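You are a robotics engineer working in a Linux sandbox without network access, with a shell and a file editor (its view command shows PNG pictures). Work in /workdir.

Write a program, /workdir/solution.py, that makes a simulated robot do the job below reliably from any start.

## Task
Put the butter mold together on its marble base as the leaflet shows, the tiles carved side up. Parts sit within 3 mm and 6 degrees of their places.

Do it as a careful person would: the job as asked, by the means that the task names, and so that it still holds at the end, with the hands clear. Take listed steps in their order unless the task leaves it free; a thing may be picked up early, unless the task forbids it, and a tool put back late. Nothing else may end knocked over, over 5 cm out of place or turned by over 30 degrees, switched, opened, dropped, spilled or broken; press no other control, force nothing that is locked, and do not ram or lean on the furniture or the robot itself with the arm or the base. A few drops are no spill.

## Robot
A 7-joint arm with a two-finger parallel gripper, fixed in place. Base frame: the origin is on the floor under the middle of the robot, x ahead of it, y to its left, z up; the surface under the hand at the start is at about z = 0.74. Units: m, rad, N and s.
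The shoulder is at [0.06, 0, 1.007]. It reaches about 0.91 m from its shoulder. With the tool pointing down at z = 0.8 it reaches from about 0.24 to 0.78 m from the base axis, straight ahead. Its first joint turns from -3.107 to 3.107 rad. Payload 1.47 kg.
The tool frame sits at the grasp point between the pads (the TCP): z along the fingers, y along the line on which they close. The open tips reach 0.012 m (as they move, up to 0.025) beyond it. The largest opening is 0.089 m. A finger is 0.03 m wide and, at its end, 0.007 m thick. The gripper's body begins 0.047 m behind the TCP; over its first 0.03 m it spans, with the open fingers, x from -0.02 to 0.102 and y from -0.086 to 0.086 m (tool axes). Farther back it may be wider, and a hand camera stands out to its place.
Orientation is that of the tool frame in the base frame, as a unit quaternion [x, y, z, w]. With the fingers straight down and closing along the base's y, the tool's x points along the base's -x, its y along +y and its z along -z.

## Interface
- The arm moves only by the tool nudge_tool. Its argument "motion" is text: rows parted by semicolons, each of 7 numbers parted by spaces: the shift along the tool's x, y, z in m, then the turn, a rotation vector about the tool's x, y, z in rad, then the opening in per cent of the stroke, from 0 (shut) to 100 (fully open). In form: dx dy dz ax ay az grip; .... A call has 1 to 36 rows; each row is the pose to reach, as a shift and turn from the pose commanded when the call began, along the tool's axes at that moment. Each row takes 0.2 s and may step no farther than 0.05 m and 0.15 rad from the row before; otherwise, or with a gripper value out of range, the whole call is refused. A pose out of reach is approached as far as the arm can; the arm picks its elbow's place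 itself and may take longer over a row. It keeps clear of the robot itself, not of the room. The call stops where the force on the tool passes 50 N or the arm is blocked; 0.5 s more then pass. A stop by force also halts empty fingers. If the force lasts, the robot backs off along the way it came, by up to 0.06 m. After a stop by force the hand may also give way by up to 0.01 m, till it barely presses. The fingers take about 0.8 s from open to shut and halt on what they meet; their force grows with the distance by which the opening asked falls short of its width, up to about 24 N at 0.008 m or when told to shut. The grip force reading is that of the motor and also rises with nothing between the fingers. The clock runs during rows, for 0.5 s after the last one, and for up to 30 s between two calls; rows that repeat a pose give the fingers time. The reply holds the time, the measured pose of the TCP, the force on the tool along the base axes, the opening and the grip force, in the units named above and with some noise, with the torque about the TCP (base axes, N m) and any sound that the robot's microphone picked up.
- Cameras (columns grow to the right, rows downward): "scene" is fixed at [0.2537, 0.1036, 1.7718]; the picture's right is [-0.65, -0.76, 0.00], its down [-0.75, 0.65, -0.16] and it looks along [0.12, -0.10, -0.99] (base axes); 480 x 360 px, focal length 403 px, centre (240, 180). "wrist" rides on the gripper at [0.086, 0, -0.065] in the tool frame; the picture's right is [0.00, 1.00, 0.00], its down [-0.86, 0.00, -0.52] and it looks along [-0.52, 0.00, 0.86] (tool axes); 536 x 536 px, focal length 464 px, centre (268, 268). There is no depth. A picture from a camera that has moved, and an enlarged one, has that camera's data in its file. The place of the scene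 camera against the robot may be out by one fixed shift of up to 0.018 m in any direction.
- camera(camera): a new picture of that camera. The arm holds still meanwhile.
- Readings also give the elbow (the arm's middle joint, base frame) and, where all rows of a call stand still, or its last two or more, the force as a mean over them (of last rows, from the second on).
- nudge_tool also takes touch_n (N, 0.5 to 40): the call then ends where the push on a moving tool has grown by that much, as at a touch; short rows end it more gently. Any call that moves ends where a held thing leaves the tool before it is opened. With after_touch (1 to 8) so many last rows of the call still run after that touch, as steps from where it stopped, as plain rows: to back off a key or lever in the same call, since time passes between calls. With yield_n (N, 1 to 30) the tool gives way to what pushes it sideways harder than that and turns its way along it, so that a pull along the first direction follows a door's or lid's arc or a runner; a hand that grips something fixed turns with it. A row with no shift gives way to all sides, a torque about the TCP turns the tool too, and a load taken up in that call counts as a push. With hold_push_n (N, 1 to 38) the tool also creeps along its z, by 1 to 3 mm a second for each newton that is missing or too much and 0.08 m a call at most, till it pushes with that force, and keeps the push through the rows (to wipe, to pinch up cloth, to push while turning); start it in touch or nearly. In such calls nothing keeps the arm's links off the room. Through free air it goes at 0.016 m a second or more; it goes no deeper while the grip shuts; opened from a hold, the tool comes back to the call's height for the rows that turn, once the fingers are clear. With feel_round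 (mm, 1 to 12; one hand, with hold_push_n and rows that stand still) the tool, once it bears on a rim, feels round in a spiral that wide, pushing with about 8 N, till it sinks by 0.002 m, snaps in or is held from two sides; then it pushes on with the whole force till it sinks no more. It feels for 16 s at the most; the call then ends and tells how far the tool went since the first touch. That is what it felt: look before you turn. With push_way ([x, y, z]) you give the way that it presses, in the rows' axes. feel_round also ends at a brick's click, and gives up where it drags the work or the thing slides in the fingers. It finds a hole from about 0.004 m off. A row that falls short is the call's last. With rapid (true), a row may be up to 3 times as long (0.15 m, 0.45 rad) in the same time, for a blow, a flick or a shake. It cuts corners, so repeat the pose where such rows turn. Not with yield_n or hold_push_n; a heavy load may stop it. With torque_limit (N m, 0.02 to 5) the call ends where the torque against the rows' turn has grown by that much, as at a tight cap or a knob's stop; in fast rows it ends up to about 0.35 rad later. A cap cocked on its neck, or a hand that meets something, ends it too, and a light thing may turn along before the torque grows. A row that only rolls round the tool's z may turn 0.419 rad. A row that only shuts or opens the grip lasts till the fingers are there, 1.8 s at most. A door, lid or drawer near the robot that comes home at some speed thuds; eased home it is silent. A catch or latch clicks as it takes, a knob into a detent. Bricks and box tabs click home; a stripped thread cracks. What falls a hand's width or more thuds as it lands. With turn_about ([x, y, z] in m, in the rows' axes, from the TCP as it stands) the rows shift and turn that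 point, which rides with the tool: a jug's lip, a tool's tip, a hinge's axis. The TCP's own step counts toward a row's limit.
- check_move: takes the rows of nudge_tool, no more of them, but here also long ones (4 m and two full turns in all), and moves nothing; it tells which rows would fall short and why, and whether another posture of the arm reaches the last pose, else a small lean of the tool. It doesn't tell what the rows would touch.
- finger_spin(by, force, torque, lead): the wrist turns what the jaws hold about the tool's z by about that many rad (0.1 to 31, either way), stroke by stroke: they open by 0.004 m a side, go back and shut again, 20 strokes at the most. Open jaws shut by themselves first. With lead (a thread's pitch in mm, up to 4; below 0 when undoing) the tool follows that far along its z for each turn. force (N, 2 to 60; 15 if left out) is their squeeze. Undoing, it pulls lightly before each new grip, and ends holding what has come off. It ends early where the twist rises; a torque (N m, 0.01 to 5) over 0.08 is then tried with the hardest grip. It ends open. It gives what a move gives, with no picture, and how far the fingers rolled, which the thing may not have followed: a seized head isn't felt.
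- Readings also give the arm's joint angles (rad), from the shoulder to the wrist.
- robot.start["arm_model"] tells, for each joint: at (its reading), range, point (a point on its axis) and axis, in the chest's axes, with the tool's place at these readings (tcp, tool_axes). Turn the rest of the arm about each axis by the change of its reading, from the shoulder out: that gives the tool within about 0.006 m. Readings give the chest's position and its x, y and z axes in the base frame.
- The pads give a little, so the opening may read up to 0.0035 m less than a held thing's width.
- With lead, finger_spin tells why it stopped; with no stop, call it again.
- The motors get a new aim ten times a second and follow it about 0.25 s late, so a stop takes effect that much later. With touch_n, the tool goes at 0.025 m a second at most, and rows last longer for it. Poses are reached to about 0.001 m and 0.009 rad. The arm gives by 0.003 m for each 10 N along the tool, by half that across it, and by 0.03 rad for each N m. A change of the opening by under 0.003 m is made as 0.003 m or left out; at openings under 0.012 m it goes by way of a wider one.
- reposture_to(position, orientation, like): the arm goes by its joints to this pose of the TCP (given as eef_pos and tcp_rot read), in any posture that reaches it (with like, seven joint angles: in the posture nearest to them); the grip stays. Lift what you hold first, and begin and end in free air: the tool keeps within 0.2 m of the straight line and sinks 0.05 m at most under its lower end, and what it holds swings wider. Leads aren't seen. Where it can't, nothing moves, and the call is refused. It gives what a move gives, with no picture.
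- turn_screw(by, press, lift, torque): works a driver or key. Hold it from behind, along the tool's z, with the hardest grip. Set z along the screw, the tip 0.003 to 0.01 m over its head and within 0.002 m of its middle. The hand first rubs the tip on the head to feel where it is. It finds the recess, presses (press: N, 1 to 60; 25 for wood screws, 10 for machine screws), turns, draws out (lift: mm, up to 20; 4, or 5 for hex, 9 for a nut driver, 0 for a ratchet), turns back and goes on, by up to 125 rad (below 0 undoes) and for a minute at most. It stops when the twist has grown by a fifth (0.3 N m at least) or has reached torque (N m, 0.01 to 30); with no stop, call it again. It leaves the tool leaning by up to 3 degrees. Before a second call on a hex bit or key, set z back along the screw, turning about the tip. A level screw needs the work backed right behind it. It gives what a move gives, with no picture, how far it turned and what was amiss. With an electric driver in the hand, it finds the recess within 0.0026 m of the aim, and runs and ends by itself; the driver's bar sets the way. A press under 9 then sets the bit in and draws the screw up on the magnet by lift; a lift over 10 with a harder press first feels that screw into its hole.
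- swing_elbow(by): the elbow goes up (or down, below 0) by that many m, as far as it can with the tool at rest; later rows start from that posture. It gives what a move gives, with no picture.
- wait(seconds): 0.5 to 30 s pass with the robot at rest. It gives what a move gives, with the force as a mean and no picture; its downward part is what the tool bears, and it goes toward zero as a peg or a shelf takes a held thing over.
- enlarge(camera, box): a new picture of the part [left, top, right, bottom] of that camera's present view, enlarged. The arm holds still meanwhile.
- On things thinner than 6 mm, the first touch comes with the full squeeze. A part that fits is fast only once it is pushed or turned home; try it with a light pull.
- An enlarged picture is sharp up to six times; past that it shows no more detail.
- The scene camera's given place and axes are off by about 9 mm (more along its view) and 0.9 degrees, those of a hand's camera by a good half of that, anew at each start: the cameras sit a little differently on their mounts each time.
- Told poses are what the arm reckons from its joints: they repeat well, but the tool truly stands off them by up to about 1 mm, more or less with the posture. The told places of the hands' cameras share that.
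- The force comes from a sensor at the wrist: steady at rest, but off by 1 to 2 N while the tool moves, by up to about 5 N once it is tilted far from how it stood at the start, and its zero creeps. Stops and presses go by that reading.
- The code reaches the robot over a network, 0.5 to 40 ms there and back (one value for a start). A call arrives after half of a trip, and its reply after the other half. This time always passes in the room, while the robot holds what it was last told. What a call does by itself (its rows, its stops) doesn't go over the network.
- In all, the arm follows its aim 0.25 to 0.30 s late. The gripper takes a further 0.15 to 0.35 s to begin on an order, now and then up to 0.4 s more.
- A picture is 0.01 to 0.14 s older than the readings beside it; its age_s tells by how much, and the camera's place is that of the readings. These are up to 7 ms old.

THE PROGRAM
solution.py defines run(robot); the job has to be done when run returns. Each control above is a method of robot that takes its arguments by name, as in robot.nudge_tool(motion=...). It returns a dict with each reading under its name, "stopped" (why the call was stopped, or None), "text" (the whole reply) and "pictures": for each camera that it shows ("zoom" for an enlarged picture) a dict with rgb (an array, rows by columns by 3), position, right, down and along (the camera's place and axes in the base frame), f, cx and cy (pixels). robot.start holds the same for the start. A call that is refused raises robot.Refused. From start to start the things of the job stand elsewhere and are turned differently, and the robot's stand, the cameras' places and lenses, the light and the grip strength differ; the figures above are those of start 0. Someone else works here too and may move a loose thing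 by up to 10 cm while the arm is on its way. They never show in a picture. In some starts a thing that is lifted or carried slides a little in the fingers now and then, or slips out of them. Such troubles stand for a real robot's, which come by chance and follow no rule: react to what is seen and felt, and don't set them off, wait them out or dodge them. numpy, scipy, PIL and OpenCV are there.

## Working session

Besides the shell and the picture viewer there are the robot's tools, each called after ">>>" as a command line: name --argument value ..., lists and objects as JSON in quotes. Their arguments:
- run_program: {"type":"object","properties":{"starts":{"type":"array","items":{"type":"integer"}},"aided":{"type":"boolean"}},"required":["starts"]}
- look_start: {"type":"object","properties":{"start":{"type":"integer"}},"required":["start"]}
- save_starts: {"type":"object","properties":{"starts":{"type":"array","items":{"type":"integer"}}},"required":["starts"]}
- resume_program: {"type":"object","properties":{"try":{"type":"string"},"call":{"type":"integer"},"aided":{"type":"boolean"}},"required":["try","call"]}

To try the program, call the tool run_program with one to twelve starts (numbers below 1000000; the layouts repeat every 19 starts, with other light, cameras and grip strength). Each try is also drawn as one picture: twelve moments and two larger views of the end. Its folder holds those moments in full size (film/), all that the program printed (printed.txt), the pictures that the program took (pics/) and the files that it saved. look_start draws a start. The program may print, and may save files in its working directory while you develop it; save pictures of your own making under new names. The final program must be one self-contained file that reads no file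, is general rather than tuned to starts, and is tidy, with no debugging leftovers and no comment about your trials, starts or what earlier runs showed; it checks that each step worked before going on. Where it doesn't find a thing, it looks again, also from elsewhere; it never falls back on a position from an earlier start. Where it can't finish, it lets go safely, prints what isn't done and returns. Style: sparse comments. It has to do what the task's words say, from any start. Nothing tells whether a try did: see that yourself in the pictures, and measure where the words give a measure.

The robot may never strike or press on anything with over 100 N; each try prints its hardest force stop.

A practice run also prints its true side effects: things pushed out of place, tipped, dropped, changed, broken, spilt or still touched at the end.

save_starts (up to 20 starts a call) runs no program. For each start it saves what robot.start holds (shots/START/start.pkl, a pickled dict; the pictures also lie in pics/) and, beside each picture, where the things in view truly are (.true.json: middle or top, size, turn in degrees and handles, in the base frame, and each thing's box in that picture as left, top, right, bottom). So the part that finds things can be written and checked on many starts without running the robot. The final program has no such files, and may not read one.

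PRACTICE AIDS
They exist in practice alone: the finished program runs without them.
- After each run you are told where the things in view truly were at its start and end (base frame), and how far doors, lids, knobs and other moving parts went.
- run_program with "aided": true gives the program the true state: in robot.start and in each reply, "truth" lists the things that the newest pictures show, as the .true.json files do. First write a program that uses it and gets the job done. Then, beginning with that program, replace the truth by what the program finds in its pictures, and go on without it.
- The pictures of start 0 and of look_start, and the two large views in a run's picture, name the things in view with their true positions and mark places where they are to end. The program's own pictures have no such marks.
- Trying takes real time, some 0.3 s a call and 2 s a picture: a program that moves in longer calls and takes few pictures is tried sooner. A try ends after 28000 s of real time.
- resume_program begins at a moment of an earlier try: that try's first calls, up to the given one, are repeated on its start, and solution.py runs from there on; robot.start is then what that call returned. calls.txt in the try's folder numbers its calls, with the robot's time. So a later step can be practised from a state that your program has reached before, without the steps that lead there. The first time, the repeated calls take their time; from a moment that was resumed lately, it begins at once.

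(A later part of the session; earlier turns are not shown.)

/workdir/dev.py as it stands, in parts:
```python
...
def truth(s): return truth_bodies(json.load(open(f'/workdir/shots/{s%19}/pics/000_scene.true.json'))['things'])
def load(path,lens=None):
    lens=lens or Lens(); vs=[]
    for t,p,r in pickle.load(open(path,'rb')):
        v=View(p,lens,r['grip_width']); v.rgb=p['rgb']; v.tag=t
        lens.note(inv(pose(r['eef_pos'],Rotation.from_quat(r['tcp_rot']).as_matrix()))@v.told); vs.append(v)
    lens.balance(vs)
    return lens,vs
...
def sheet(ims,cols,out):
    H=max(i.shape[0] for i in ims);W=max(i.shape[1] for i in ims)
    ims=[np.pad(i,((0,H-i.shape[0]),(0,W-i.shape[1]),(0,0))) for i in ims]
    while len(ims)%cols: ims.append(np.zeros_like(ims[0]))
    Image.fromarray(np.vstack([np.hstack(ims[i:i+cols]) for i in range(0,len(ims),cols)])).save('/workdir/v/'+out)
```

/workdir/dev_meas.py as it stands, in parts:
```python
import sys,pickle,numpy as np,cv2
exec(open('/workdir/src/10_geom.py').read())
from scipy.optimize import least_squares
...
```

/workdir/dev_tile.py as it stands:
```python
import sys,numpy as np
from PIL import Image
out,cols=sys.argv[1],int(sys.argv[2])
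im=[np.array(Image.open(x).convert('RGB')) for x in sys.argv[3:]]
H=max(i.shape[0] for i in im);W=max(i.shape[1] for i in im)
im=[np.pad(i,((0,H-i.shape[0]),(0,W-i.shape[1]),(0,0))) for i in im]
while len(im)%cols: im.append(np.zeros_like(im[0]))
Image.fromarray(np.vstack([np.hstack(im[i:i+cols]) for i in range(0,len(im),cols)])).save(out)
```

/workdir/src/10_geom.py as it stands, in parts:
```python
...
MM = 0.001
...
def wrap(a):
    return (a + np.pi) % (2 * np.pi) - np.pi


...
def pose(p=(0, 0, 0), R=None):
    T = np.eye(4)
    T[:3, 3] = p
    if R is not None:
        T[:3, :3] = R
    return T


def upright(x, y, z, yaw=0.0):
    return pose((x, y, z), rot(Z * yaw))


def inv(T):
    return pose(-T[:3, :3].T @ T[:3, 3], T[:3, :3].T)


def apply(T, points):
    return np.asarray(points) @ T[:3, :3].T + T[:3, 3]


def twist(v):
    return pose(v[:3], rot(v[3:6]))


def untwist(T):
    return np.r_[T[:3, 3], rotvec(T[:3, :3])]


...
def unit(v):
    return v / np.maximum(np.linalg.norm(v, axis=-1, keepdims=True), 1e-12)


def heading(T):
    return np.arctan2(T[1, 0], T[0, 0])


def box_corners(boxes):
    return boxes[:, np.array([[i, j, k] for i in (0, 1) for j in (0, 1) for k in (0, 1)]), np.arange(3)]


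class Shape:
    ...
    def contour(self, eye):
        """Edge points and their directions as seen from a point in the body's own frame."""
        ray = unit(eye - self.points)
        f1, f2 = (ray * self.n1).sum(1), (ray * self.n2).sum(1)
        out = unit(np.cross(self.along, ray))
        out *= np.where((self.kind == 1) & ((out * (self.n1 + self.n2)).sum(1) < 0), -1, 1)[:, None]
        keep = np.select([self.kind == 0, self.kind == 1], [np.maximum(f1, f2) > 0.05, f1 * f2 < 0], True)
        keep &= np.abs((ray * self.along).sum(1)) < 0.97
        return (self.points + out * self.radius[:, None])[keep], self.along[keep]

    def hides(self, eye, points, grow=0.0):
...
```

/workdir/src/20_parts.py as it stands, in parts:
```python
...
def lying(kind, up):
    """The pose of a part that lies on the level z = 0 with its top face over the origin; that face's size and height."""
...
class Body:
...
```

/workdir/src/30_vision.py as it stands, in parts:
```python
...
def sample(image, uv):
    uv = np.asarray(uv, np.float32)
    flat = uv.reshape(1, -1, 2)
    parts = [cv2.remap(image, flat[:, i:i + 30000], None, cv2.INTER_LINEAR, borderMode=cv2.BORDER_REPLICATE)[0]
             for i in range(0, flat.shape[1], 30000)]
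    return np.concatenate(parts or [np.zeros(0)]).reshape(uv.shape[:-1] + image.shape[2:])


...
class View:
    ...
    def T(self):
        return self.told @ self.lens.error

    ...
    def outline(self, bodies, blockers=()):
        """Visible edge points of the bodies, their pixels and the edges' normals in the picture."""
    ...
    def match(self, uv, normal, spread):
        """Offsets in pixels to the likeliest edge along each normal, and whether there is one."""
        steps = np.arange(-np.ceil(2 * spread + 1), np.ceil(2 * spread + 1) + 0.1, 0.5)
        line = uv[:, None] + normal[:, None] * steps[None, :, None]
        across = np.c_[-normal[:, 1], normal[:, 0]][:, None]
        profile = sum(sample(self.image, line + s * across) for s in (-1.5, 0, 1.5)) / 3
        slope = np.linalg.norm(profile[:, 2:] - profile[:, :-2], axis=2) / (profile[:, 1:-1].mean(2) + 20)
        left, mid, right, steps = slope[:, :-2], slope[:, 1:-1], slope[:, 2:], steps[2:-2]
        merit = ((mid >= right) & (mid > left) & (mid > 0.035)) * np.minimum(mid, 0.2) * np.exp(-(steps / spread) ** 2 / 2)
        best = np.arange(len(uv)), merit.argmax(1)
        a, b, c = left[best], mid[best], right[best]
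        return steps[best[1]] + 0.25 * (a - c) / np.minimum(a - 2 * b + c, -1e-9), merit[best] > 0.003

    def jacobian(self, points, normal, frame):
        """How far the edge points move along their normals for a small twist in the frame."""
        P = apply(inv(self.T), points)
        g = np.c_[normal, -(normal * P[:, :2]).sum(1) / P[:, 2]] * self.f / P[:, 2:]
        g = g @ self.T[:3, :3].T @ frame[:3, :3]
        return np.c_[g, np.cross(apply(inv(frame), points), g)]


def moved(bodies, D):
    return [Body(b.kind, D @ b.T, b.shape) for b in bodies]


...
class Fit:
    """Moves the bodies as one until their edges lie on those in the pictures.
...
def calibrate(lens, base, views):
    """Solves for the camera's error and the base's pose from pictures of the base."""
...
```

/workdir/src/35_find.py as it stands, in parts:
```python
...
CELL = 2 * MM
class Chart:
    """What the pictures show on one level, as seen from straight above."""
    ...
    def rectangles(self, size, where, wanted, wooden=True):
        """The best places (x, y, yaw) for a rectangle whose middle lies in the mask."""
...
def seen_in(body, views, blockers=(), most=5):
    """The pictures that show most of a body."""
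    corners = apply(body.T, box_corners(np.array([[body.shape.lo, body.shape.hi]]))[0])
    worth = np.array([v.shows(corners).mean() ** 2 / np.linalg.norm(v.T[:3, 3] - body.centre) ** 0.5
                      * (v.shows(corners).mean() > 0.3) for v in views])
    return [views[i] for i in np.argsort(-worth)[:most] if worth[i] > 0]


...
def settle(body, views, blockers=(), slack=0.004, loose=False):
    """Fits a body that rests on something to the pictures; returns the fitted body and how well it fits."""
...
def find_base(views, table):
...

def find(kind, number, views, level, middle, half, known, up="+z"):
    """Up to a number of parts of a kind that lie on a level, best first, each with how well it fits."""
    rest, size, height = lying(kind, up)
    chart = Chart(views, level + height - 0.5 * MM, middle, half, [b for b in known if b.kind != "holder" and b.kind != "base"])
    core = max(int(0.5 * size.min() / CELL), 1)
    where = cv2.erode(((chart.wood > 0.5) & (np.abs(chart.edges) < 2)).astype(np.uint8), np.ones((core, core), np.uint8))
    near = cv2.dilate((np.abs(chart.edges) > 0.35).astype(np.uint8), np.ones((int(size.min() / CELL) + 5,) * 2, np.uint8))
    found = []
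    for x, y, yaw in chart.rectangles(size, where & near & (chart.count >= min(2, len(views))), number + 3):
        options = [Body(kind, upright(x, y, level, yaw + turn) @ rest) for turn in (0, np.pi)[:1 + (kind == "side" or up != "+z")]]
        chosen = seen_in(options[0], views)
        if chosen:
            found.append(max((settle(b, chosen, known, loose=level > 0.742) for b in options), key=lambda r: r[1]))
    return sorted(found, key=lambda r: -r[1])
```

View /workdir/v/a.png

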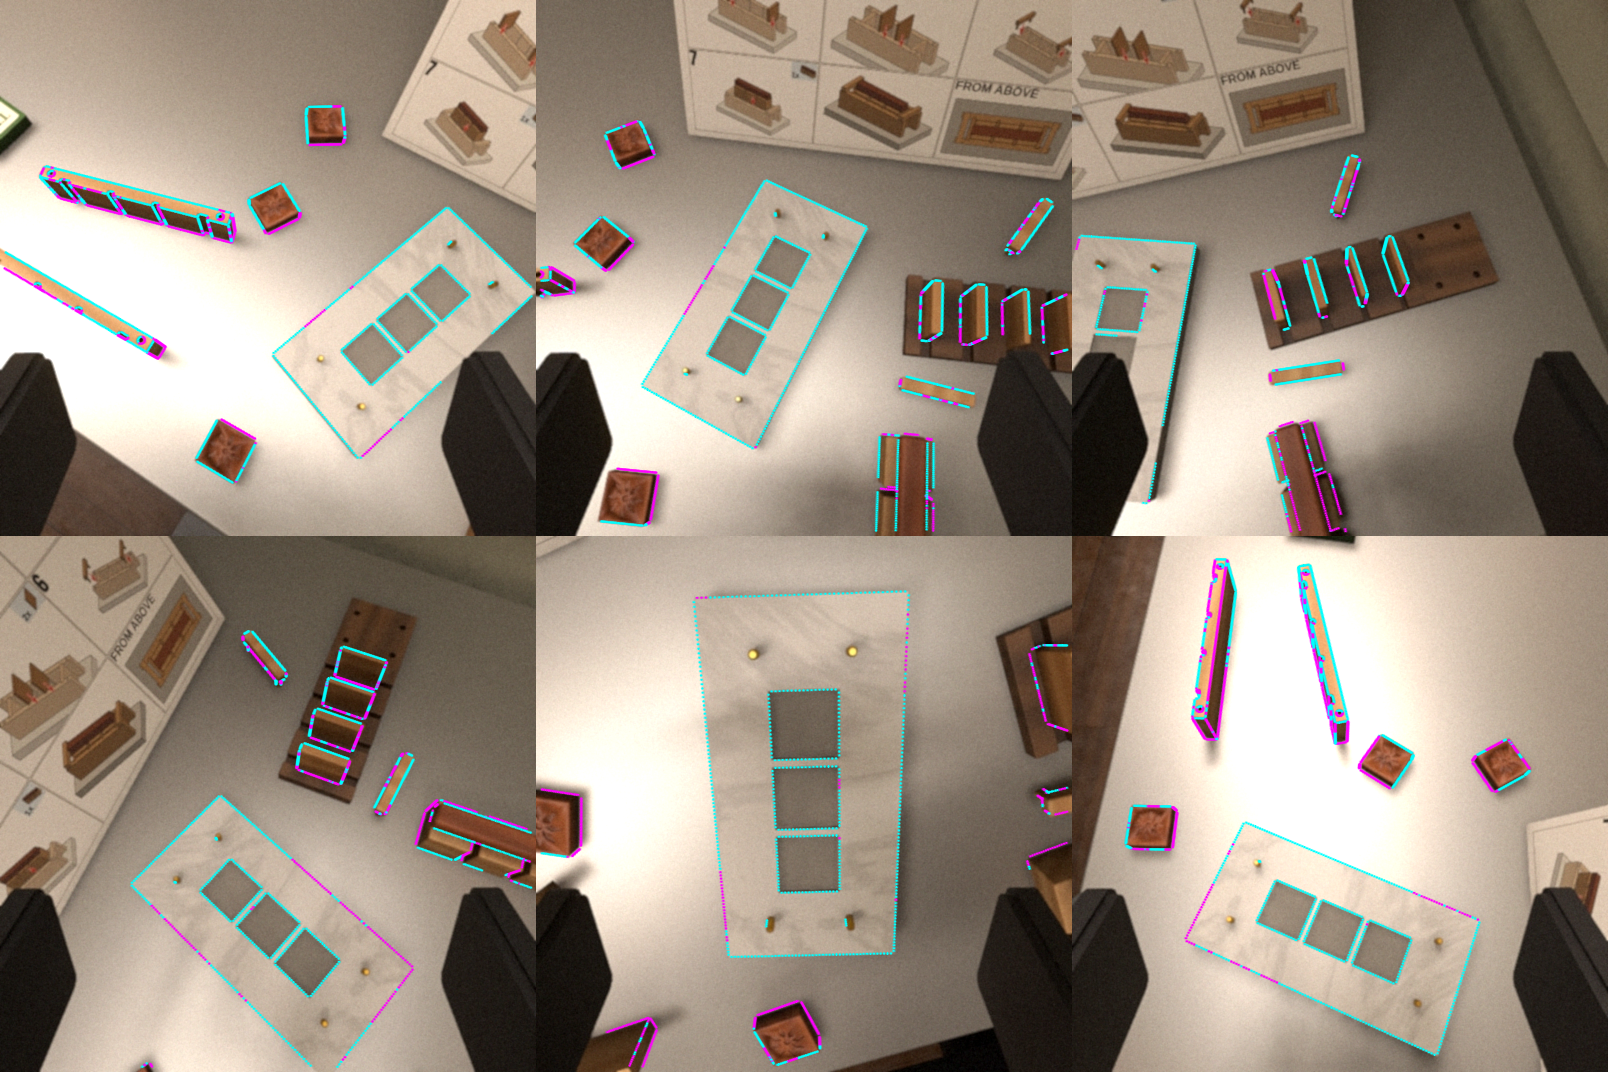

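```bash
cd /workdir; cat > dev_bundle.py <<'E'
exec(open('/workdir/dev.py').read())
def project(self,points):
    P=apply(inv(self.T),points); q=P[...,:2]/np.maximum(P[...,2:],1e-3); I=self.lens.I
    return q*(1+I[0]+I[1]*np.minimum((q*q).sum(-1,keepdims=True),1))*self.f+self.middle+I[2:4]
View.project=project
View.T=property(lambda s:s.told@s.lens.error@twist(s.d))
def bundle(s,free,pv):
    lens,vs=load(f'/workdir/runs/012_start{s}/log.pkl'); lens.I=np.zeros(4)
    for v in vs: v.d=np.zeros(6)
    B=truth(s); calibrate(lens,B[0],vs); use=[b for b in B if b.kind in('base','side','tile','presser','clamp')]
    nb=len(use); N=10+4*nb+6*len(vs); x=np.zeros(N); x[:6]=untwist(lens.error); T0=[b.T for b in use]
    sig=np.r_[[.01]*3,[.02]*3,np.where(free,[.02,.1,5,5],1e-7),np.tile([.003,.003,.002,.02],nb),np.tile([pv*.0003]*3+[pv*.001]*3,len(vs))]
    for spread in(3,2.5,2,1.5,1.2,1.2):
        H=np.diag(1/sig**2); g=-H@x; res=[]
        for i,v in enumerate(vs):
            for j,b in enumerate(use):
                P,uv,n=v.outline([b],[o for o in B if o is not b])
                if len(P)<10: continue
                off,ok=v.match(uv,n,spread); J=np.zeros((len(P),N))
                Jc=-v.jacobian(P,n,v.T); J[:,:6]=Jc; J[:,10+4*nb+6*i:][:,:6]=Jc
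                for k in range(4):
                    lens.I[k]+=1e-4; J[:,6+k]=((v.project(P)-uv)*n).sum(1)/1e-4; lens.I[k]-=1e-4
                J[:,10+4*j:14+4*j]=v.jacobian(P,n,pose(b.centre))[:,[0,1,2,5]]
                w=ok/(1+(off/(.35*spread))**2)*min(1,100/len(P))/2
                H+=J.T@(J*w[:,None]); g+=J.T@(w*np.where(ok,off,0)); res.append(off[ok])
        x+=np.linalg.solve(H,g); lens.error=twist(x[:6]); lens.I=x[6:10].copy()
        for j,b in enumerate(use):
            d=x[10+4*j:14+4*j]; b.T=upright(*(T0[j][:3,3]+d[:3]),heading(T0[j])+d[3])
        for i,v in enumerate(vs): v.d=x[10+4*nb+6*i:][:6]
    D=x[10:10+4*nb].reshape(-1,4)
    print(s,'err',x[:6]*1000,'f %.4f k %.4f'%tuple(x[6:8]),x[8:10],'res %.3f'%np.median(abs(np.concatenate(res))),'xy rms %.2f'%(1000*np.sqrt((D[:,:2]**2).mean())),'z',D[:,2].mean().round(5)*1000,'pv',np.array([v.d for v in vs]).std(0)*1000)
for s in map(int,sys.argv[1:]):
    bundle(s,[0,0,0,0],1e-3);bundle(s,[1,1,0,0],1e-3); bundle(s,[1,1,1,1],1e-3); bundle(s,[1,1,0,0],1)
E
(python3 dev_bundle.py 5 1 0 > /tmp/a.txt & python3 dev_bundle.py 2 6 12 > /tmp/b.txt; wait); cat /tmp/a.txt /tmp/b.txt
```

```text
5 err [2.64 5.49 1.11 7.9  0.   1.33] f -0.0000 k -0.0000 [0. 0.] res 0.459 xy rms 1.25 z 0.38 pv [0. 0. 0. 0. 0. 0.]
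5 err [2.58 5.42 2.44 7.81 0.18 1.4 ] f -0.0036 k -0.0000 [ 0. -0.] res 0.452 xy rms 1.24 z 0.44 pv [0. 0. 0. 0. 0. 0.]
5 err [2.59 5.45 2.41 7.76 0.25 1.38] f -0.0035 k -0.0001 [0.05 0.05] res 0.452 xy rms 1.24 z 0.44 pv [0. 0. 0. 0. 0. 0.]
5 err [2.45 5.51 3.56 8.54 0.66 1.69] f -0.0065 k -0.0050 [-0. -0.] res 0.421 xy rms 1.39 z 0.05 pv [0.14 0.07 0.12 0.41 0.77 0.3 ]
1 err [3.46 2.37 7.19 1.38 1.38 3.41] f -0.0000 k -0.0000 [0. 0.] res 0.370 xy rms 1.10 z 0.2 pv [0. 0. 0. 0. 0. 0.]
1 err [3.46 2.12 9.24 0.79 1.44 3.45] f -0.0032 k -0.0073 [0. 0.] res 0.375 xy rms 1.09 z 0.32 pv [0. 0. 0. 0. 0. 0.]
1 err [ 3.64  2.5   8.61 -0.38  2.69  3.5 ] f -0.0023 k -0.0072 [0.85 1.05] res 0.377 xy rms 1.11 z 0.46 pv [0. 0. 0. 0. 0. 0.]
1 err [3.52 2.14 8.7  1.2  1.3  3.11] f -0.0021 k -0.0083 [-0.  0.] res 0.324 xy rms 1.16 z -0.25 pv [0.09 0.09 0.15 0.48 0.48 0.26]
0 err [ 2.19  1.    1.07 -2.07 12.13 -0.56] f 0.0000 k -0.0000 [0. 0.] res 0.292 xy rms 0.51 z 0.46 pv [0. 0. 0. 0. 0. 0.]
0 err [ 2.19  0.84  0.79 -2.51 12.13 -0.52] f 0.0018 k -0.0025 [0. 0.] res 0.291 xy rms 0.51 z 0.37 pv [0. 0. 0. 0. 0. 0.]
0 err [ 2.31  1.17  0.22 -3.19 12.95 -0.83] f 0.0027 k -0.0022 [0.59 0.74] res 0.288 xy rms 0.49 z 0.49 pv [0. 0. 0. 0. 0. 0.]
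0 err [ 1.98  0.96  1.34 -1.66 12.81 -0.36] f -0.0009 k -0.0044 [ 0. -0.] res 0.229 xy rms 0.72 z 0.01 pv [0.13 0.08 0.08 0.37 0.68 0.26]
2 err [ 5.75  3.98 -2.22  1.86 -2.61  1.28] f 0.0000 k -0.0000 [-0.  0.] res 0.265 xy rms 1.21 z 0.63 pv [0. 0. 0. 0. 0. 0.]
2 err [ 5.79  4.18 -3.17  2.31 -2.75  1.33] f 0.0030 k -0.0031 [-0.  0.] res 0.265 xy rms 1.21 z 0.65 pv [0. 0. 0. 0. 0. 0.]
2 err [ 5.77  5.04 -4.1   0.97 -3.46  1.38] f 0.0040 k -0.0028 [-0.39  1.67] res 0.260 xy rms 1.17 z 1.07 pv [0. 0. 0. 0. 0. 0.]
2 err [ 5.98  4.3  -2.63  2.83 -3.13  0.64] f 0.0007 k -0.0035 [-0.  0.] res 0.212 xy rms 1.01 z 0.25999999999999995 pv [0.08 0.06 0.14 0.33 0.63 0.21]
6 err [ 2.45 -0.13  1.56 -2.49  1.49  2.87] f 0.0000 k -0.0000 [-0.  0.] res 0.251 xy rms 0.36 z 0.15 pv [0. 0. 0. 0. 0. 0.]
6 err [ 2.4   0.23 -0.14 -1.58  1.59  2.93] f 0.0047 k -0.0055 [-0.  0.] res 0.249 xy rms 0.39 z 0.31 pv [0. 0. 0. 0. 0. 0.]
6 err [ 2.29  0.5  -0.45 -2.64  0.59  2.98] f 0.0051 k -0.0045 [-0.63  0.84] res 0.245 xy rms 0.40 z 0.38 pv [0. 0. 0. 0. 0. 0.]
6 err [ 2.35  0.3   1.2  -0.99  1.67  2.73] f 0.0003 k -0.0049 [-0.  0.] res 0.217 xy rms 0.63 z -0.11 pv [0.07 0.05 0.08 0.22 0.52 0.17]
12 err [-3.6   2.14  6.76 -1.36 -2.44 -1.15] f -0.0000 k 0.0000 [0. 0.] res 0.343 xy rms 1.17 z 0.5199999999999999 pv [0. 0. 0. 0. 0. 0.]
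12 err [-3.6   2.11  6.96 -1.43 -2.44 -1.16] f -0.0006 k 0.0004 [0. 0.] res 0.344 xy rms 1.18 z 0.51 pv [0. 0. 0. 0. 0. 0.]
12 err [-3.49  2.1   6.85 -1.34 -1.74 -1.15] f -0.0003 k 0.0003 [ 0.51 -0.05] res 0.340 xy rms 1.18 z 0.5199999999999999 pv [0. 0. 0. 0. 0. 0.]
12 err [-3.52  2.54  6.58 -0.33 -2.69 -0.93] f -0.0006 k -0.0037 [-0. -0.] res 0.286 xy rms 1.36 z 0.43 pv [0.11 0.09 0.15 0.38 0.65 0.23]
```

```bash
cd /workdir; python3 - <<'E'
s=open('src/30_vision.py').read()
old=s[s.index("        slope = np.linalg.norm(profile[:, 2:]"):s.index("        best = np.arange(len(uv))")]
new='''        slope = np.linalg.norm(profile[:, 2:] - profile[:, :-2], axis=2)
        left, mid, right, steps = slope[:, :-2], slope[:, 1:-1], slope[:, 2:], steps[2:-2]
        contrast = mid / (profile[:, 2:-2].mean(2) + 20)
        peak = (mid >= right) & (mid > left) & (contrast > 0.035)
        merit = peak * np.minimum(contrast, 0.2) * np.exp(-(steps / spread) ** 2 / 2)
'''
s=s.replace(old,new)
open('src/30_vision.py','w').write(s)
s=open('dev_bundle.py').read()
s=s.replace("bundle(s,[0,0,0,0],1e-3);bundle(s,[1,1,0,0],1e-3); bundle(s,[1,1,1,1],1e-3); bundle(s,[1,1,0,0],1)","bundle(s,[0,0,0,0],1e-3);bundle(s,[1,1,0,0],1)")
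s=s.replace("res.append(off[ok])","res.append(off[ok]); sg=np.sign(sample(v.image,uv+2*n).sum(1)-sample(v.image,uv-2*n).sum(1)); bias.setdefault(b.kind,[]).append((off*sg)[ok&(abs(off)<1.5)])").replace("res=[]","res=[]; bias={}")
s=s.replace("    print(s,'err'","    print({k:round(float(np.concatenate(a).mean()),2) for k,a in bias.items()})\n    print(s,'err'")
open('dev_bundle.py','w').write(s)
E
(python3 dev_bundle.py 5 1 0 > /tmp/a.txt & python3 dev_bundle.py 2 6 12 > /tmp/b.txt; wait); cat /tmp/a.txt /tmp/b.txt
```

```text
{'tile': -0.26, 'side': -0.36, 'base': 0.09, 'clamp': 0.19, 'presser': -0.13}
5 err [2.37 5.29 1.41 7.29 0.81 1.17] f -0.0000 k 0.0000 [ 0. -0.] res 0.334 xy rms 0.95 z 0.39 pv [0. 0. 0. 0. 0. 0.]
{'tile': -0.19, 'side': -0.33, 'base': 0.08, 'clamp': 0.23, 'presser': -0.07}
5 err [2.27 5.2  2.58 7.54 1.23 1.39] f -0.0035 k -0.0030 [-0. -0.] res 0.267 xy rms 1.03 z 0.04 pv [0.12 0.07 0.12 0.35 0.65 0.36]
{'clamp': 0.06, 'presser': -0.1, 'base': 0.1, 'side': -0.16, 'tile': -0.21}
1 err [3.33 2.45 7.29 1.6  1.71 3.29] f -0.0000 k -0.0000 [0. 0.] res 0.275 xy rms 1.04 z 0.19 pv [0. 0. 0. 0. 0. 0.]
{'clamp': 0.11, 'presser': -0.04, 'base': 0.12, 'side': -0.16, 'tile': -0.18}
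1 err [3.28 2.18 8.58 1.16 1.84 3.53] f -0.0023 k -0.0046 [0. 0.] res 0.211 xy rms 1.03 z -0.24000000000000002 pv [0.08 0.08 0.15 0.44 0.41 0.22]
{'base': 0.22, 'tile': -0.05, 'side': -0.14, 'presser': -0.05, 'clamp': 0.17}
0 err [ 2.17  0.84  1.25 -2.61 12.2  -0.72] f 0.0000 k -0.0000 [ 0. -0.] res 0.218 xy rms 0.47 z 0.39 pv [0. 0. 0. 0. 0. 0.]
{'base': 0.21, 'tile': -0.01, 'side': -0.12, 'presser': -0.02, 'clamp': 0.16}
0 err [ 2.    0.87  1.16 -2.27 12.66 -0.52] f -0.0000 k -0.0010 [0. 0.] res 0.158 xy rms 0.52 z 0.08 pv [0.08 0.06 0.08 0.22 0.36 0.2 ]
{'clamp': 0.04, 'presser': 0.17, 'base': 0.15, 'tile': -0.04, 'side': -0.07}
2 err [ 5.58  3.87 -2.08  1.7  -2.09  1.23] f 0.0000 k -0.0000 [-0.  0.] res 0.212 xy rms 1.14 z 0.44 pv [0. 0. 0. 0. 0. 0.]
{'clamp': 0.05, 'presser': 0.18, 'base': 0.16, 'tile': -0.02, 'side': -0.06}
2 err [ 5.72  3.99 -2.07  2.07 -2.37  0.95] f -0.0006 k -0.0007 [-0.  0.] res 0.148 xy rms 0.91 z 0.11 pv [0.07 0.05 0.1  0.29 0.53 0.24]
{'clamp': 0.29, 'presser': 0.02, 'base': 0.24, 'tile': -0.01, 'side': -0.09}
6 err [ 2.5  -0.54  1.72 -3.58  1.41  2.75] f 0.0000 k -0.0000 [-0.  0.] res 0.215 xy rms 0.38 z 0.12000000000000001 pv [0. 0. 0. 0. 0. 0.]
{'clamp': 0.28, 'presser': 0.02, 'base': 0.22, 'tile': 0.04, 'side': -0.08}
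6 err [ 2.34 -0.1   1.02 -2.17  1.78  2.77] f 0.0009 k -0.0021 [-0.  0.] res 0.166 xy rms 0.38 z 0.01 pv [0.06 0.03 0.06 0.17 0.32 0.16]
{'tile': -0.23, 'side': -0.18, 'base': 0.1, 'clamp': 0.21, 'presser': -0.01}
12 err [-3.6   2.15  6.76 -1.36 -2.37 -0.69] f -0.0000 k 0.0000 [0. 0.] res 0.269 xy rms 1.20 z 0.43 pv [0. 0. 0. 0. 0. 0.]
{'tile': -0.17, 'side': -0.15, 'base': 0.09, 'clamp': 0.22, 'presser': 0.03}
12 err [-3.61  2.56  6.53 -0.26 -2.37 -0.69] f -0.0010 k -0.0011 [-0. -0.] res 0.203 xy rms 1.29 z 0.37 pv [0.1  0.09 0.17 0.36 0.59 0.25]
```

```bash
cd /workdir; python3 - <<'E'
s=open('src/10_geom.py').read()
old=s[s.index("        out *= np.where((self.kind == 1)"):s.index("        keep &= np.abs((ray")]
new='''        out *= np.where((self.kind == 1) & ((out * (self.n1 + self.n2)).sum(1) < 0), -1, 1)[:, None]
        crease = (self.kind == 1) & (np.minimum(f1, f2) > 0.15) & (self.radius < 1.1 * MM)
        out[crease] = unit(self.n1 + self.n2)[crease]
        keep = np.select([self.kind == 0, self.kind == 1], [np.maximum(f1, f2) > 0.05, crease | (f1 * f2 < 0)], True)
'''
s=s.replace(old,new)
open('src/10_geom.py','w').write(s)
E
cat > /tmp/t.py <<'E'
exec(open('/workdir/dev.py').read())
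ims=[]
for s,z in ((0,.7975),(10,.7555),(3,.7925),(18,.7925)):
    lens,vs=load(f'/workdir/runs/012_start{s}/log.pkl'); B=truth(s); base=Body('base',B[0].T)
    calibrate(lens,base,vs)
    c=Chart(vs,z,base.centre,.5)
    im=np.dstack([c.wood*255,np.abs(c.edges)*300,np.minimum(c.count,4)*30]).clip(0,255).astype(np.uint8)
    ims.append(cv2.resize(im.transpose(1,0,2)[::-1,::-1],None,fx=1.6,fy=1.6))
sheet(ims,2,'a.png')
E
python3 /tmp/t.py
```

```text
(no output)
```

View /workdir/v/a.png

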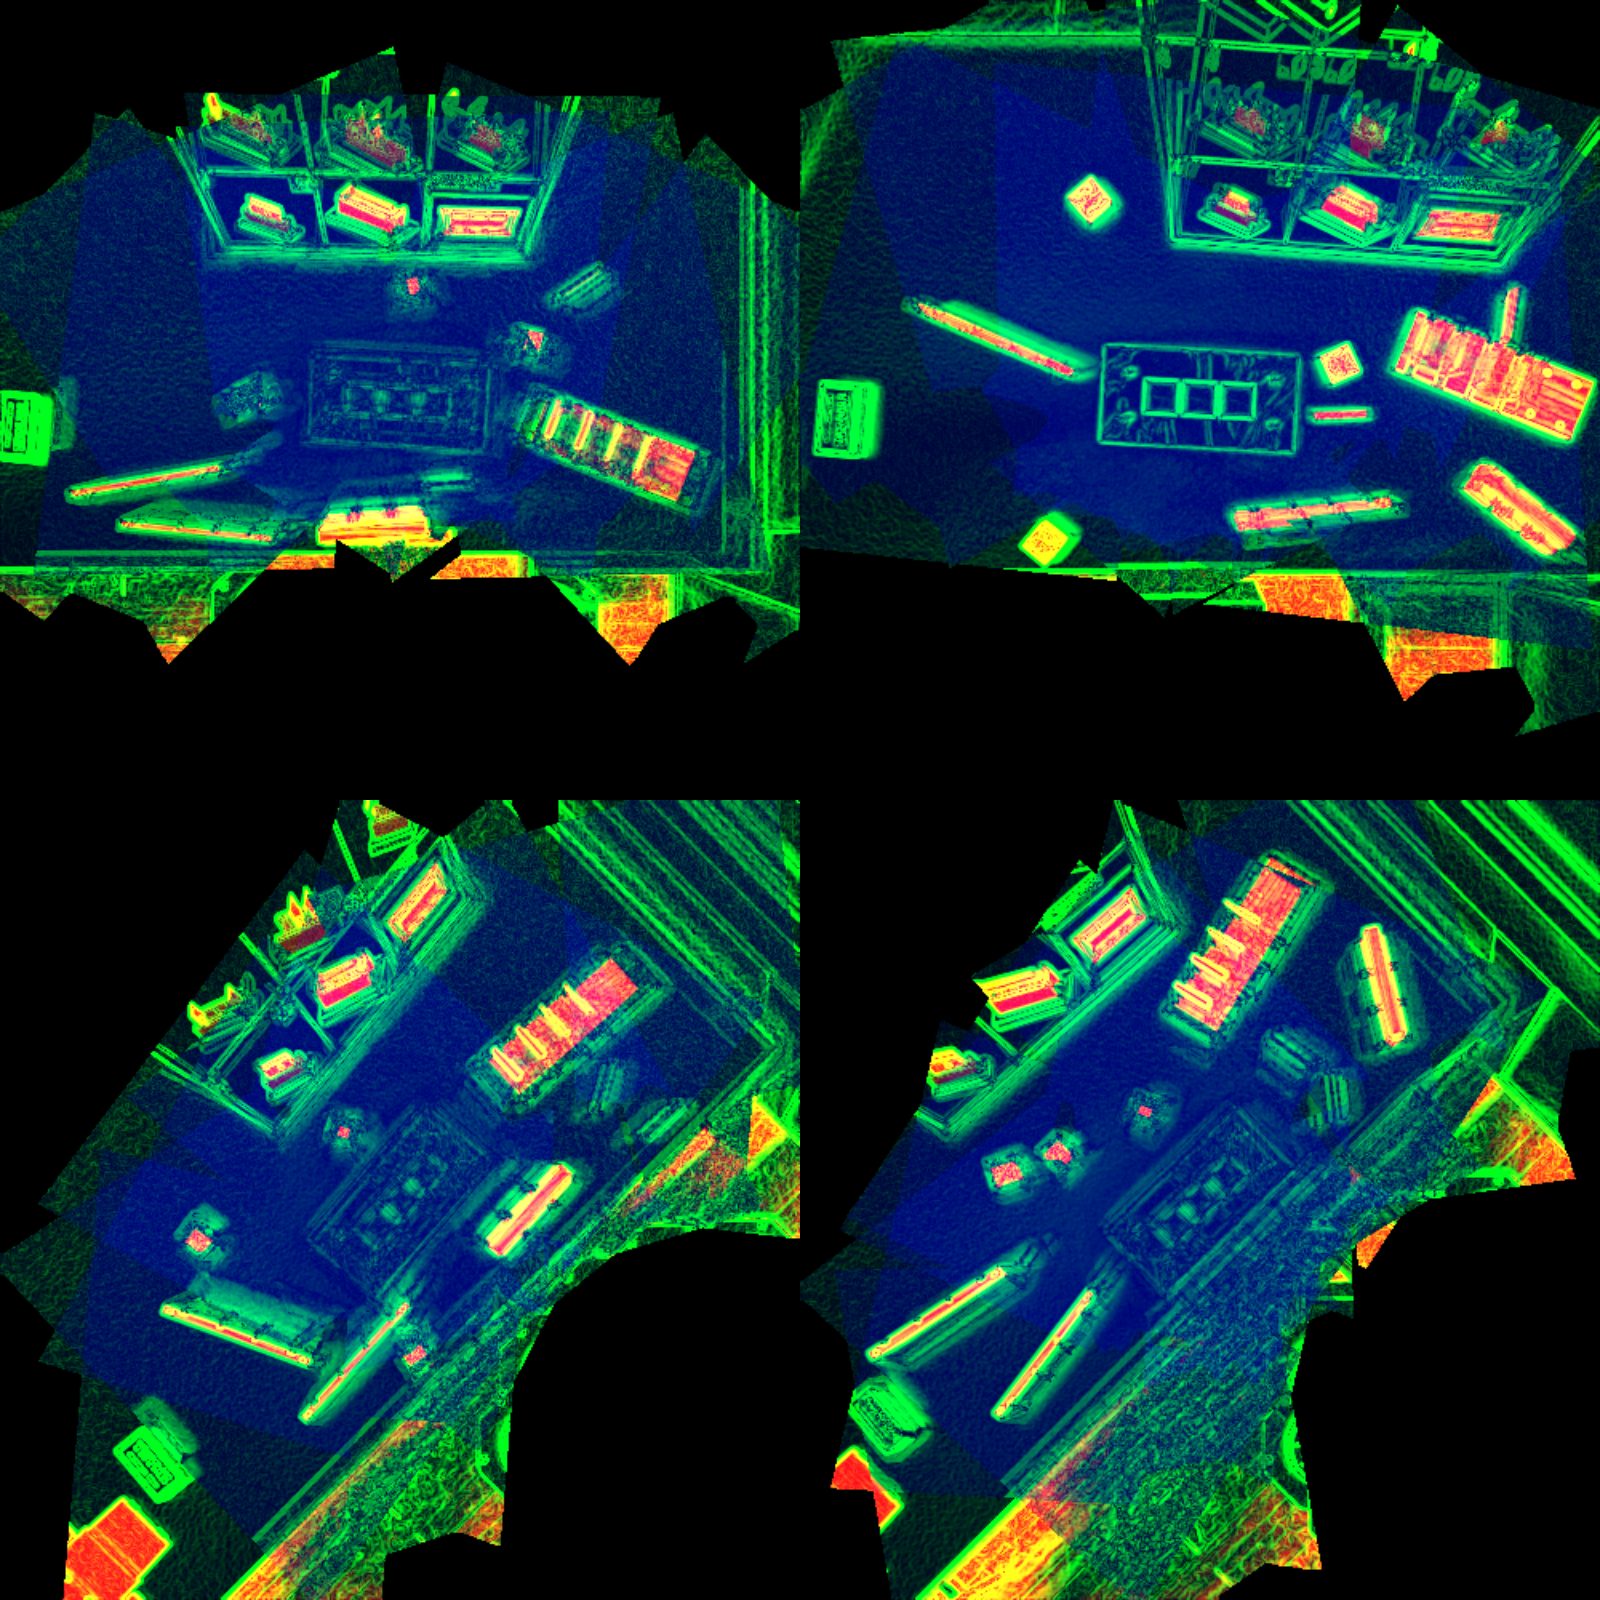

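```bash
cd /workdir; python3 - <<'E'
s=open('src/35_find.py').read()
s=s[:s.index('def find(kind')]+'''def find_holder(views, table, middle, known):
    chart = Chart(views, table + 0.016, middle, 0.6, known)
    where = cv2.erode((cv2.blur(chart.wood, (25, 25)) > 0.55).astype(np.uint8), np.ones((3, 3), np.uint8))
    options = []
    for x, y, yaw in chart.rectangles((0.24, 0.08), where & (chart.count >= 2), 4):
        holder = Body("holder", upright(x, y, table, yaw))
        fit = Fit([holder], seen_in(holder, views), pose(holder.centre), [0.01, 0.01, 0.001, 0.005, 0.005, 0.1], known,
                  [0.008, 0.008, 0, 0, 0, 0.06])
        options.append((moved([holder], fit.D)[0], fit.support))
    return max(options, key=lambda r: r[1], default=(None, 0))


def overlap(a, b):
    """Whether two bodies would reach into one another."""
    for p, q in ((a, b), (b, a)):
        u = np.linspace(0.1, 0.9, 9)[:, None, None]
        points = (p.shape.boxes[:, 0] * u + p.shape.boxes[:, 1] * (1 - u)).reshape(-1, 3)
        points = apply(inv(q.T) @ p.T, points)[:, None]
        if ((points > q.shape.boxes[:, 0] + MM) & (points < q.shape.boxes[:, 1] - MM)).all(2).any():
            return True
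    return False


def find(kind, number, views, level, middle, half, known, up="+z", loose=False):
    """Candidates for parts of a kind that lie on a level, best first, each with how well it fits."""
    rest, size, height = lying(kind, up)
    solid = [b for b in known if b.kind not in ("holder", "base")]
    chart = Chart(views, level + height - 0.5 * MM, middle, half, solid)
    core = max(int(0.5 * size.min() / CELL), 1)
    where = cv2.erode((chart.wood > 0.5).astype(np.uint8), np.ones((core, core), np.uint8))
    where &= cv2.dilate((np.abs(chart.edges) > 0.35).astype(np.uint8), np.ones((int(size.min() / CELL) + 5,) * 2, np.uint8))
    found = []
    for x, y, yaw in chart.rectangles(size, where & (chart.count >= min(2, len(views))), number + 4):
        turns = (0, np.pi) if kind == "side" or up != "+z" else (0,)
        options = [Body(kind, upright(x, y, level, yaw + turn) @ rest) for turn in turns]
        chosen = seen_in(options[0], views)
        if chosen:
            found.append(max((settle(b, chosen, known, loose=loose) for b in options), key=lambda r: r[1]))
    return sorted((r for r in found if not any(overlap(r[0], b) for b in solid)), key=lambda r: -r[1])


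class Floor:
    """The bare table around the base; what lies beyond it may be a leaflet, a wall or anything else."""

    def __init__(self, views, table, base, bodies):
        chart = Chart(views, table, base.centre, 0.7, bodies)
        self.corner, disc = chart.corner, lambda r: cv2.getStructuringElement(cv2.MORPH_ELLIPSE, (2 * r + 1,) * 2)
        edges = np.hypot(*(cv2.GaussianBlur(m.copy(), (0, 0), 1.2) for m in (chart.edges.real, chart.edges.imag)))
        covered = np.zeros(edges.shape, np.uint8)
        for body in bodies:
            for corners in apply(body.T, box_corners(body.shape.boxes)):
                cv2.fillConvexPoly(covered, cv2.convexHull(self.cells(corners)), 1)
        rough = (edges > 0.17) | (chart.wood > 0.5) | ((chart.count == 0) & (cv2.dilate(covered, disc(12)) == 0))
        plain = (~rough | (cv2.dilate(covered, disc(6)) > 0)).astype(np.uint8)
        labels = cv2.connectedComponents(cv2.morphologyEx(plain, cv2.MORPH_OPEN, disc(6)))[1]
        bare = np.isin(labels, labels[covered > 0]) & (labels > 0)
        count, labels, stats, _ = cv2.connectedComponentsWithStats((~bare).astype(np.uint8))
        bare |= stats[labels, cv2.CC_STAT_AREA] < 100
        outside, inside = (cv2.distanceTransform(m.astype(np.uint8), cv2.DIST_L2, 5) for m in (~bare, bare))
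        self.distance = (outside - inside) * CELL

    def cells(self, points):
        return np.round((points[..., :2] - self.corner) / CELL).astype(np.int32)

    def beyond(self, points):
        """How far the points lie outside the bare table; negative inside."""
        cells = np.clip(self.cells(points), 0, len(self.distance) - 1)
        return self.distance[cells[..., 1], cells[..., 0]]
'''
open('src/35_find.py','w').write(s)
E
cat > dev_find.py <<'E'
exec(open('/workdir/dev.py').read())
def err(b,B):
    c=[t for t in B if t.kind==b.kind]
    if not c: return '?'
    t=min(c,key=lambda t:np.linalg.norm(t.centre-b.centre)); d=np.linalg.norm(t.centre-b.centre)*1000
    sym={'tile':4,'side':1}.get(b.kind,2)
    return '%.1f %.1f'%(d,np.degrees(wrap((heading(b.T)-heading(t.T))*sym)/sym)) if d<15 else 'F'
ims=[]
for p in sys.argv[2:]:
    s=int(p.split('start')[1]); lens,vs=load(p+'/log.pkl'); B=truth(s)
    t=time.time(); base=find_base(vs[:5],0.74); calibrate(lens,base,vs); known=[base]; out=''
    for kind,n in(('side',2),('presser',1),('holder',1),('end',2),('divider',2),('tile',3),('clamp',2)):
        if kind=='holder': r=[find_holder(vs,.74,base.centre,known)]; holder=r[0][0]
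        elif kind in('end','divider'): r=find(kind,4,vs,.745,holder.centre,.14,known)
        else: r=find(kind,n,vs,0.74,base.centre,0.6,known)
        out+='  '+kind[:4]+' '+'|'.join('%.2f %s'%(q,err(b,B)) for b,q in r[:n+1])
        known+=[b for b,q in r[:n] if q>.5]
    F=Floor(vs,.74,base,known); print(s,'%.0fs'%(time.time()-t),out)
    im=np.dstack([(F.distance>0)*120,np.clip(128-F.distance*1500,0,255),F.distance*0]).astype(np.uint8)
    for b in known:
        for c in apply(b.T,box_corners(b.shape.boxes)): cv2.fillConvexPoly(im,cv2.convexHull(F.cells(c)),(255,255,255))
    ims.append(cv2.resize(im.transpose(1,0,2)[::-1,::-1],None,fx=.5,fy=.5,interpolation=cv2.INTER_AREA))
sheet(ims,6,sys.argv[1])
E
(python3 dev_find.py a.png runs/012_start{0,1,2,3,4,5} > /tmp/a.txt & python3 dev_find.py b.png runs/012_start{6,10,12,15,17,18} > /tmp/b.txt; wait); cat /tmp/a.txt /tmp/b.txt; python3 dev_tile.py v/c.png 1 v/a.png v/b.png
```

```text
0 11s   side 0.94 1.2 0.4|0.92 0.9 0.1|0.35 F  pres 0.01 F|-0.10 8.9 7.3  hold 0.72 ?  end 0.82 1.1 0.2|0.80 1.0 0.2|0.45 F  divi 0.76 1.1 0.3|0.70 1.0 0.3|0.45 F  tile 1.00 1.2 -0.0|0.97 1.1 0.1|0.97 0.9 -0.3|0.30 F  clam 0.94 0.6 -0.0|0.86 1.3 0.5|0.35 F
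1 11s   side 0.96 1.4 0.4|0.92 2.4 0.3|0.30 F  pres 0.93 3.0 0.2|0.30 F  hold 0.86 1.1 0.0  end 0.65 0.9 0.3|0.60 1.5 0.2|0.36 F  divi 0.68 2.6 0.3|0.58 2.1 0.1|0.41 F  tile 0.97 2.2 -0.1|0.96 2.2 0.6|0.94 2.0 0.4|0.52 F  clam 0.96 0.9 -0.1|0.83 1.3 0.3|0.41 F
2 10s   side 0.97 1.7 0.3|0.93 1.3 -0.4|0.17 F  pres 0.95 1.9 -0.3|0.33 F  hold 0.92 2.5 0.2  end 0.78 3.1 0.8|0.68 2.9 1.4|0.41 F  divi 0.73 3.4 0.3|0.67 2.5 0.3|0.20 F  tile 0.98 1.1 -0.2|0.98 2.2 0.1|0.97 2.1 -0.7|0.21 F  clam 0.92 3.5 -0.2|0.92 3.4 -0.2|0.26 F
3 11s   side 0.96 1.7 -0.2|0.93 1.4 -0.1|0.33 F  pres 0.97 0.8 0.2|0.40 F  hold 0.93 ?  end 0.79 1.6 0.2|0.74 2.5 0.0|0.41 F  divi 0.74 2.6 0.1|0.74 2.2 0.6|0.30 F  tile 1.00 1.2 -0.0|0.97 1.4 0.1|0.95 1.5 0.2|0.13 F  clam 0.84 0.9 0.5|0.79 1.6 -0.1|0.43 F
4 10s   side 0.98 1.3 -0.2|0.91 2.1 -0.1|0.37 F  pres 0.95 1.3 0.5|0.40 F  hold 0.82 1.3 0.0  end 0.73 1.2 0.4|0.73 1.3 0.0|0.41 F  divi 0.75 1.7 0.2|0.70 1.4 -0.2|0.50 F  tile 0.98 1.0 0.6|0.98 1.1 0.1|0.97 1.1 -0.4|-0.00 F  clam 0.80 1.4 0.0|0.80 1.3 -0.7|0.47 F
5 11s   side 0.83 1.4 -0.3|0.82 1.1 -0.1|0.25 F  pres 0.73 1.4 -0.8|0.18 F  hold 0.85 ?  end 0.72 1.6 0.3|0.60 1.1 0.3|0.57 F  divi 0.70 1.1 -0.0|0.61 1.3 0.2|0.31 11.1 -1.1  tile 0.94 1.0 0.5|0.93 1.2 -0.5|0.87 0.8 -0.9|0.61 F  clam 0.85 1.2 0.3|0.67 1.5 -0.1|0.31 F
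6 12s   side 0.99 1.2 -0.1|0.90 0.8 0.3|0.45 F  pres 0.92 1.2 -0.4|-0.22 F  hold 0.92 ?  end 0.75 1.1 0.1|0.75 1.2 0.4|0.39 F  divi 0.70 1.2 0.3|0.69 1.3 -0.0|0.43 F  tile 0.98 1.5 0.4|0.97 0.3 -0.1|0.96 1.4 0.3|0.05 F  clam 0.98 0.4 0.0|0.82 0.6 -0.3|0.45 F
10 11s   side 0.87 1.3 0.1|0.84 1.4 -0.3|0.33 F  pres 0.92 0.5 -0.0|0.14 F  hold 0.87 1.2 -0.1  end 0.75 1.1 -0.5|0.70 1.0 -0.1|0.31 F  divi 0.73 1.2 0.0|0.65 0.9 -0.5|0.26 F  tile 0.99 1.2 -0.1|0.89 1.6 -0.5|0.39 F|0.33 F  clam 0.91 1.1 -0.2|0.81 1.2 0.3|0.38 F
12 11s   side 0.88 2.3 0.3|0.87 2.3 0.4|0.29 F  pres 0.94 1.8 0.6|0.47 F  hold 0.90 2.2 -0.0  end 0.75 2.8 -0.1|0.66 2.1 0.0|0.37 F  divi 0.73 2.3 0.3|0.72 2.2 0.1|0.26 15.0 -7.1  tile 0.93 1.9 0.2|0.90 2.2 0.5|0.89 1.2 -0.2|0.53 F  clam 0.90 1.7 0.2|0.61 2.2 -2.0|0.37 F
15 11s   side 0.93 1.6 -0.1|0.84 1.1 0.1|0.34 F  pres 0.84 0.8 0.0|-0.03 F  hold 0.90 1.4 -0.1  end 0.70 1.6 0.1|0.59 2.1 1.9|0.39 F  divi 0.67 2.2 0.1|0.58 1.6 0.2|0.28 10.1 -4.0  tile 0.98 0.6 -0.1|0.95 1.5 -0.2|0.89 1.9 0.2|0.55 F  clam 0.85 1.7 0.1|0.77 0.7 -0.5|0.25 F
17 11s   side 0.95 1.4 -0.0|0.94 1.3 -0.6|0.17 F  pres 0.94 1.7 -0.1|0.13 F  hold 0.92 ?  end 0.77 1.5 0.7|0.75 1.6 0.5|0.44 11.8 0.1  divi 0.71 1.5 0.4|0.67 1.5 0.6|0.40 13.7 -2.2  tile 1.00 1.3 0.3|0.99 0.5 -0.4|0.95 0.3 0.0|0.64 2.5 0.3  clam 0.91 1.1 0.0|0.90 1.5 0.3|0.45 F
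18 11s   side 0.96 2.0 0.3|0.81 1.4 -0.3|0.09 F  pres 0.92 1.0 -0.2|-0.19 F  hold 0.87 1.1 0.5  end 0.77 1.4 1.3|0.72 1.4 1.1|0.37 F  divi 0.73 0.9 0.8|0.68 1.3 1.3|0.23 F  tile 0.98 0.7 0.4|0.94 0.7 -0.5|0.93 1.0 -0.1|0.30 F  clam 0.94 0.2 -0.0|0.89 0.5 0.4|0.33 F
```

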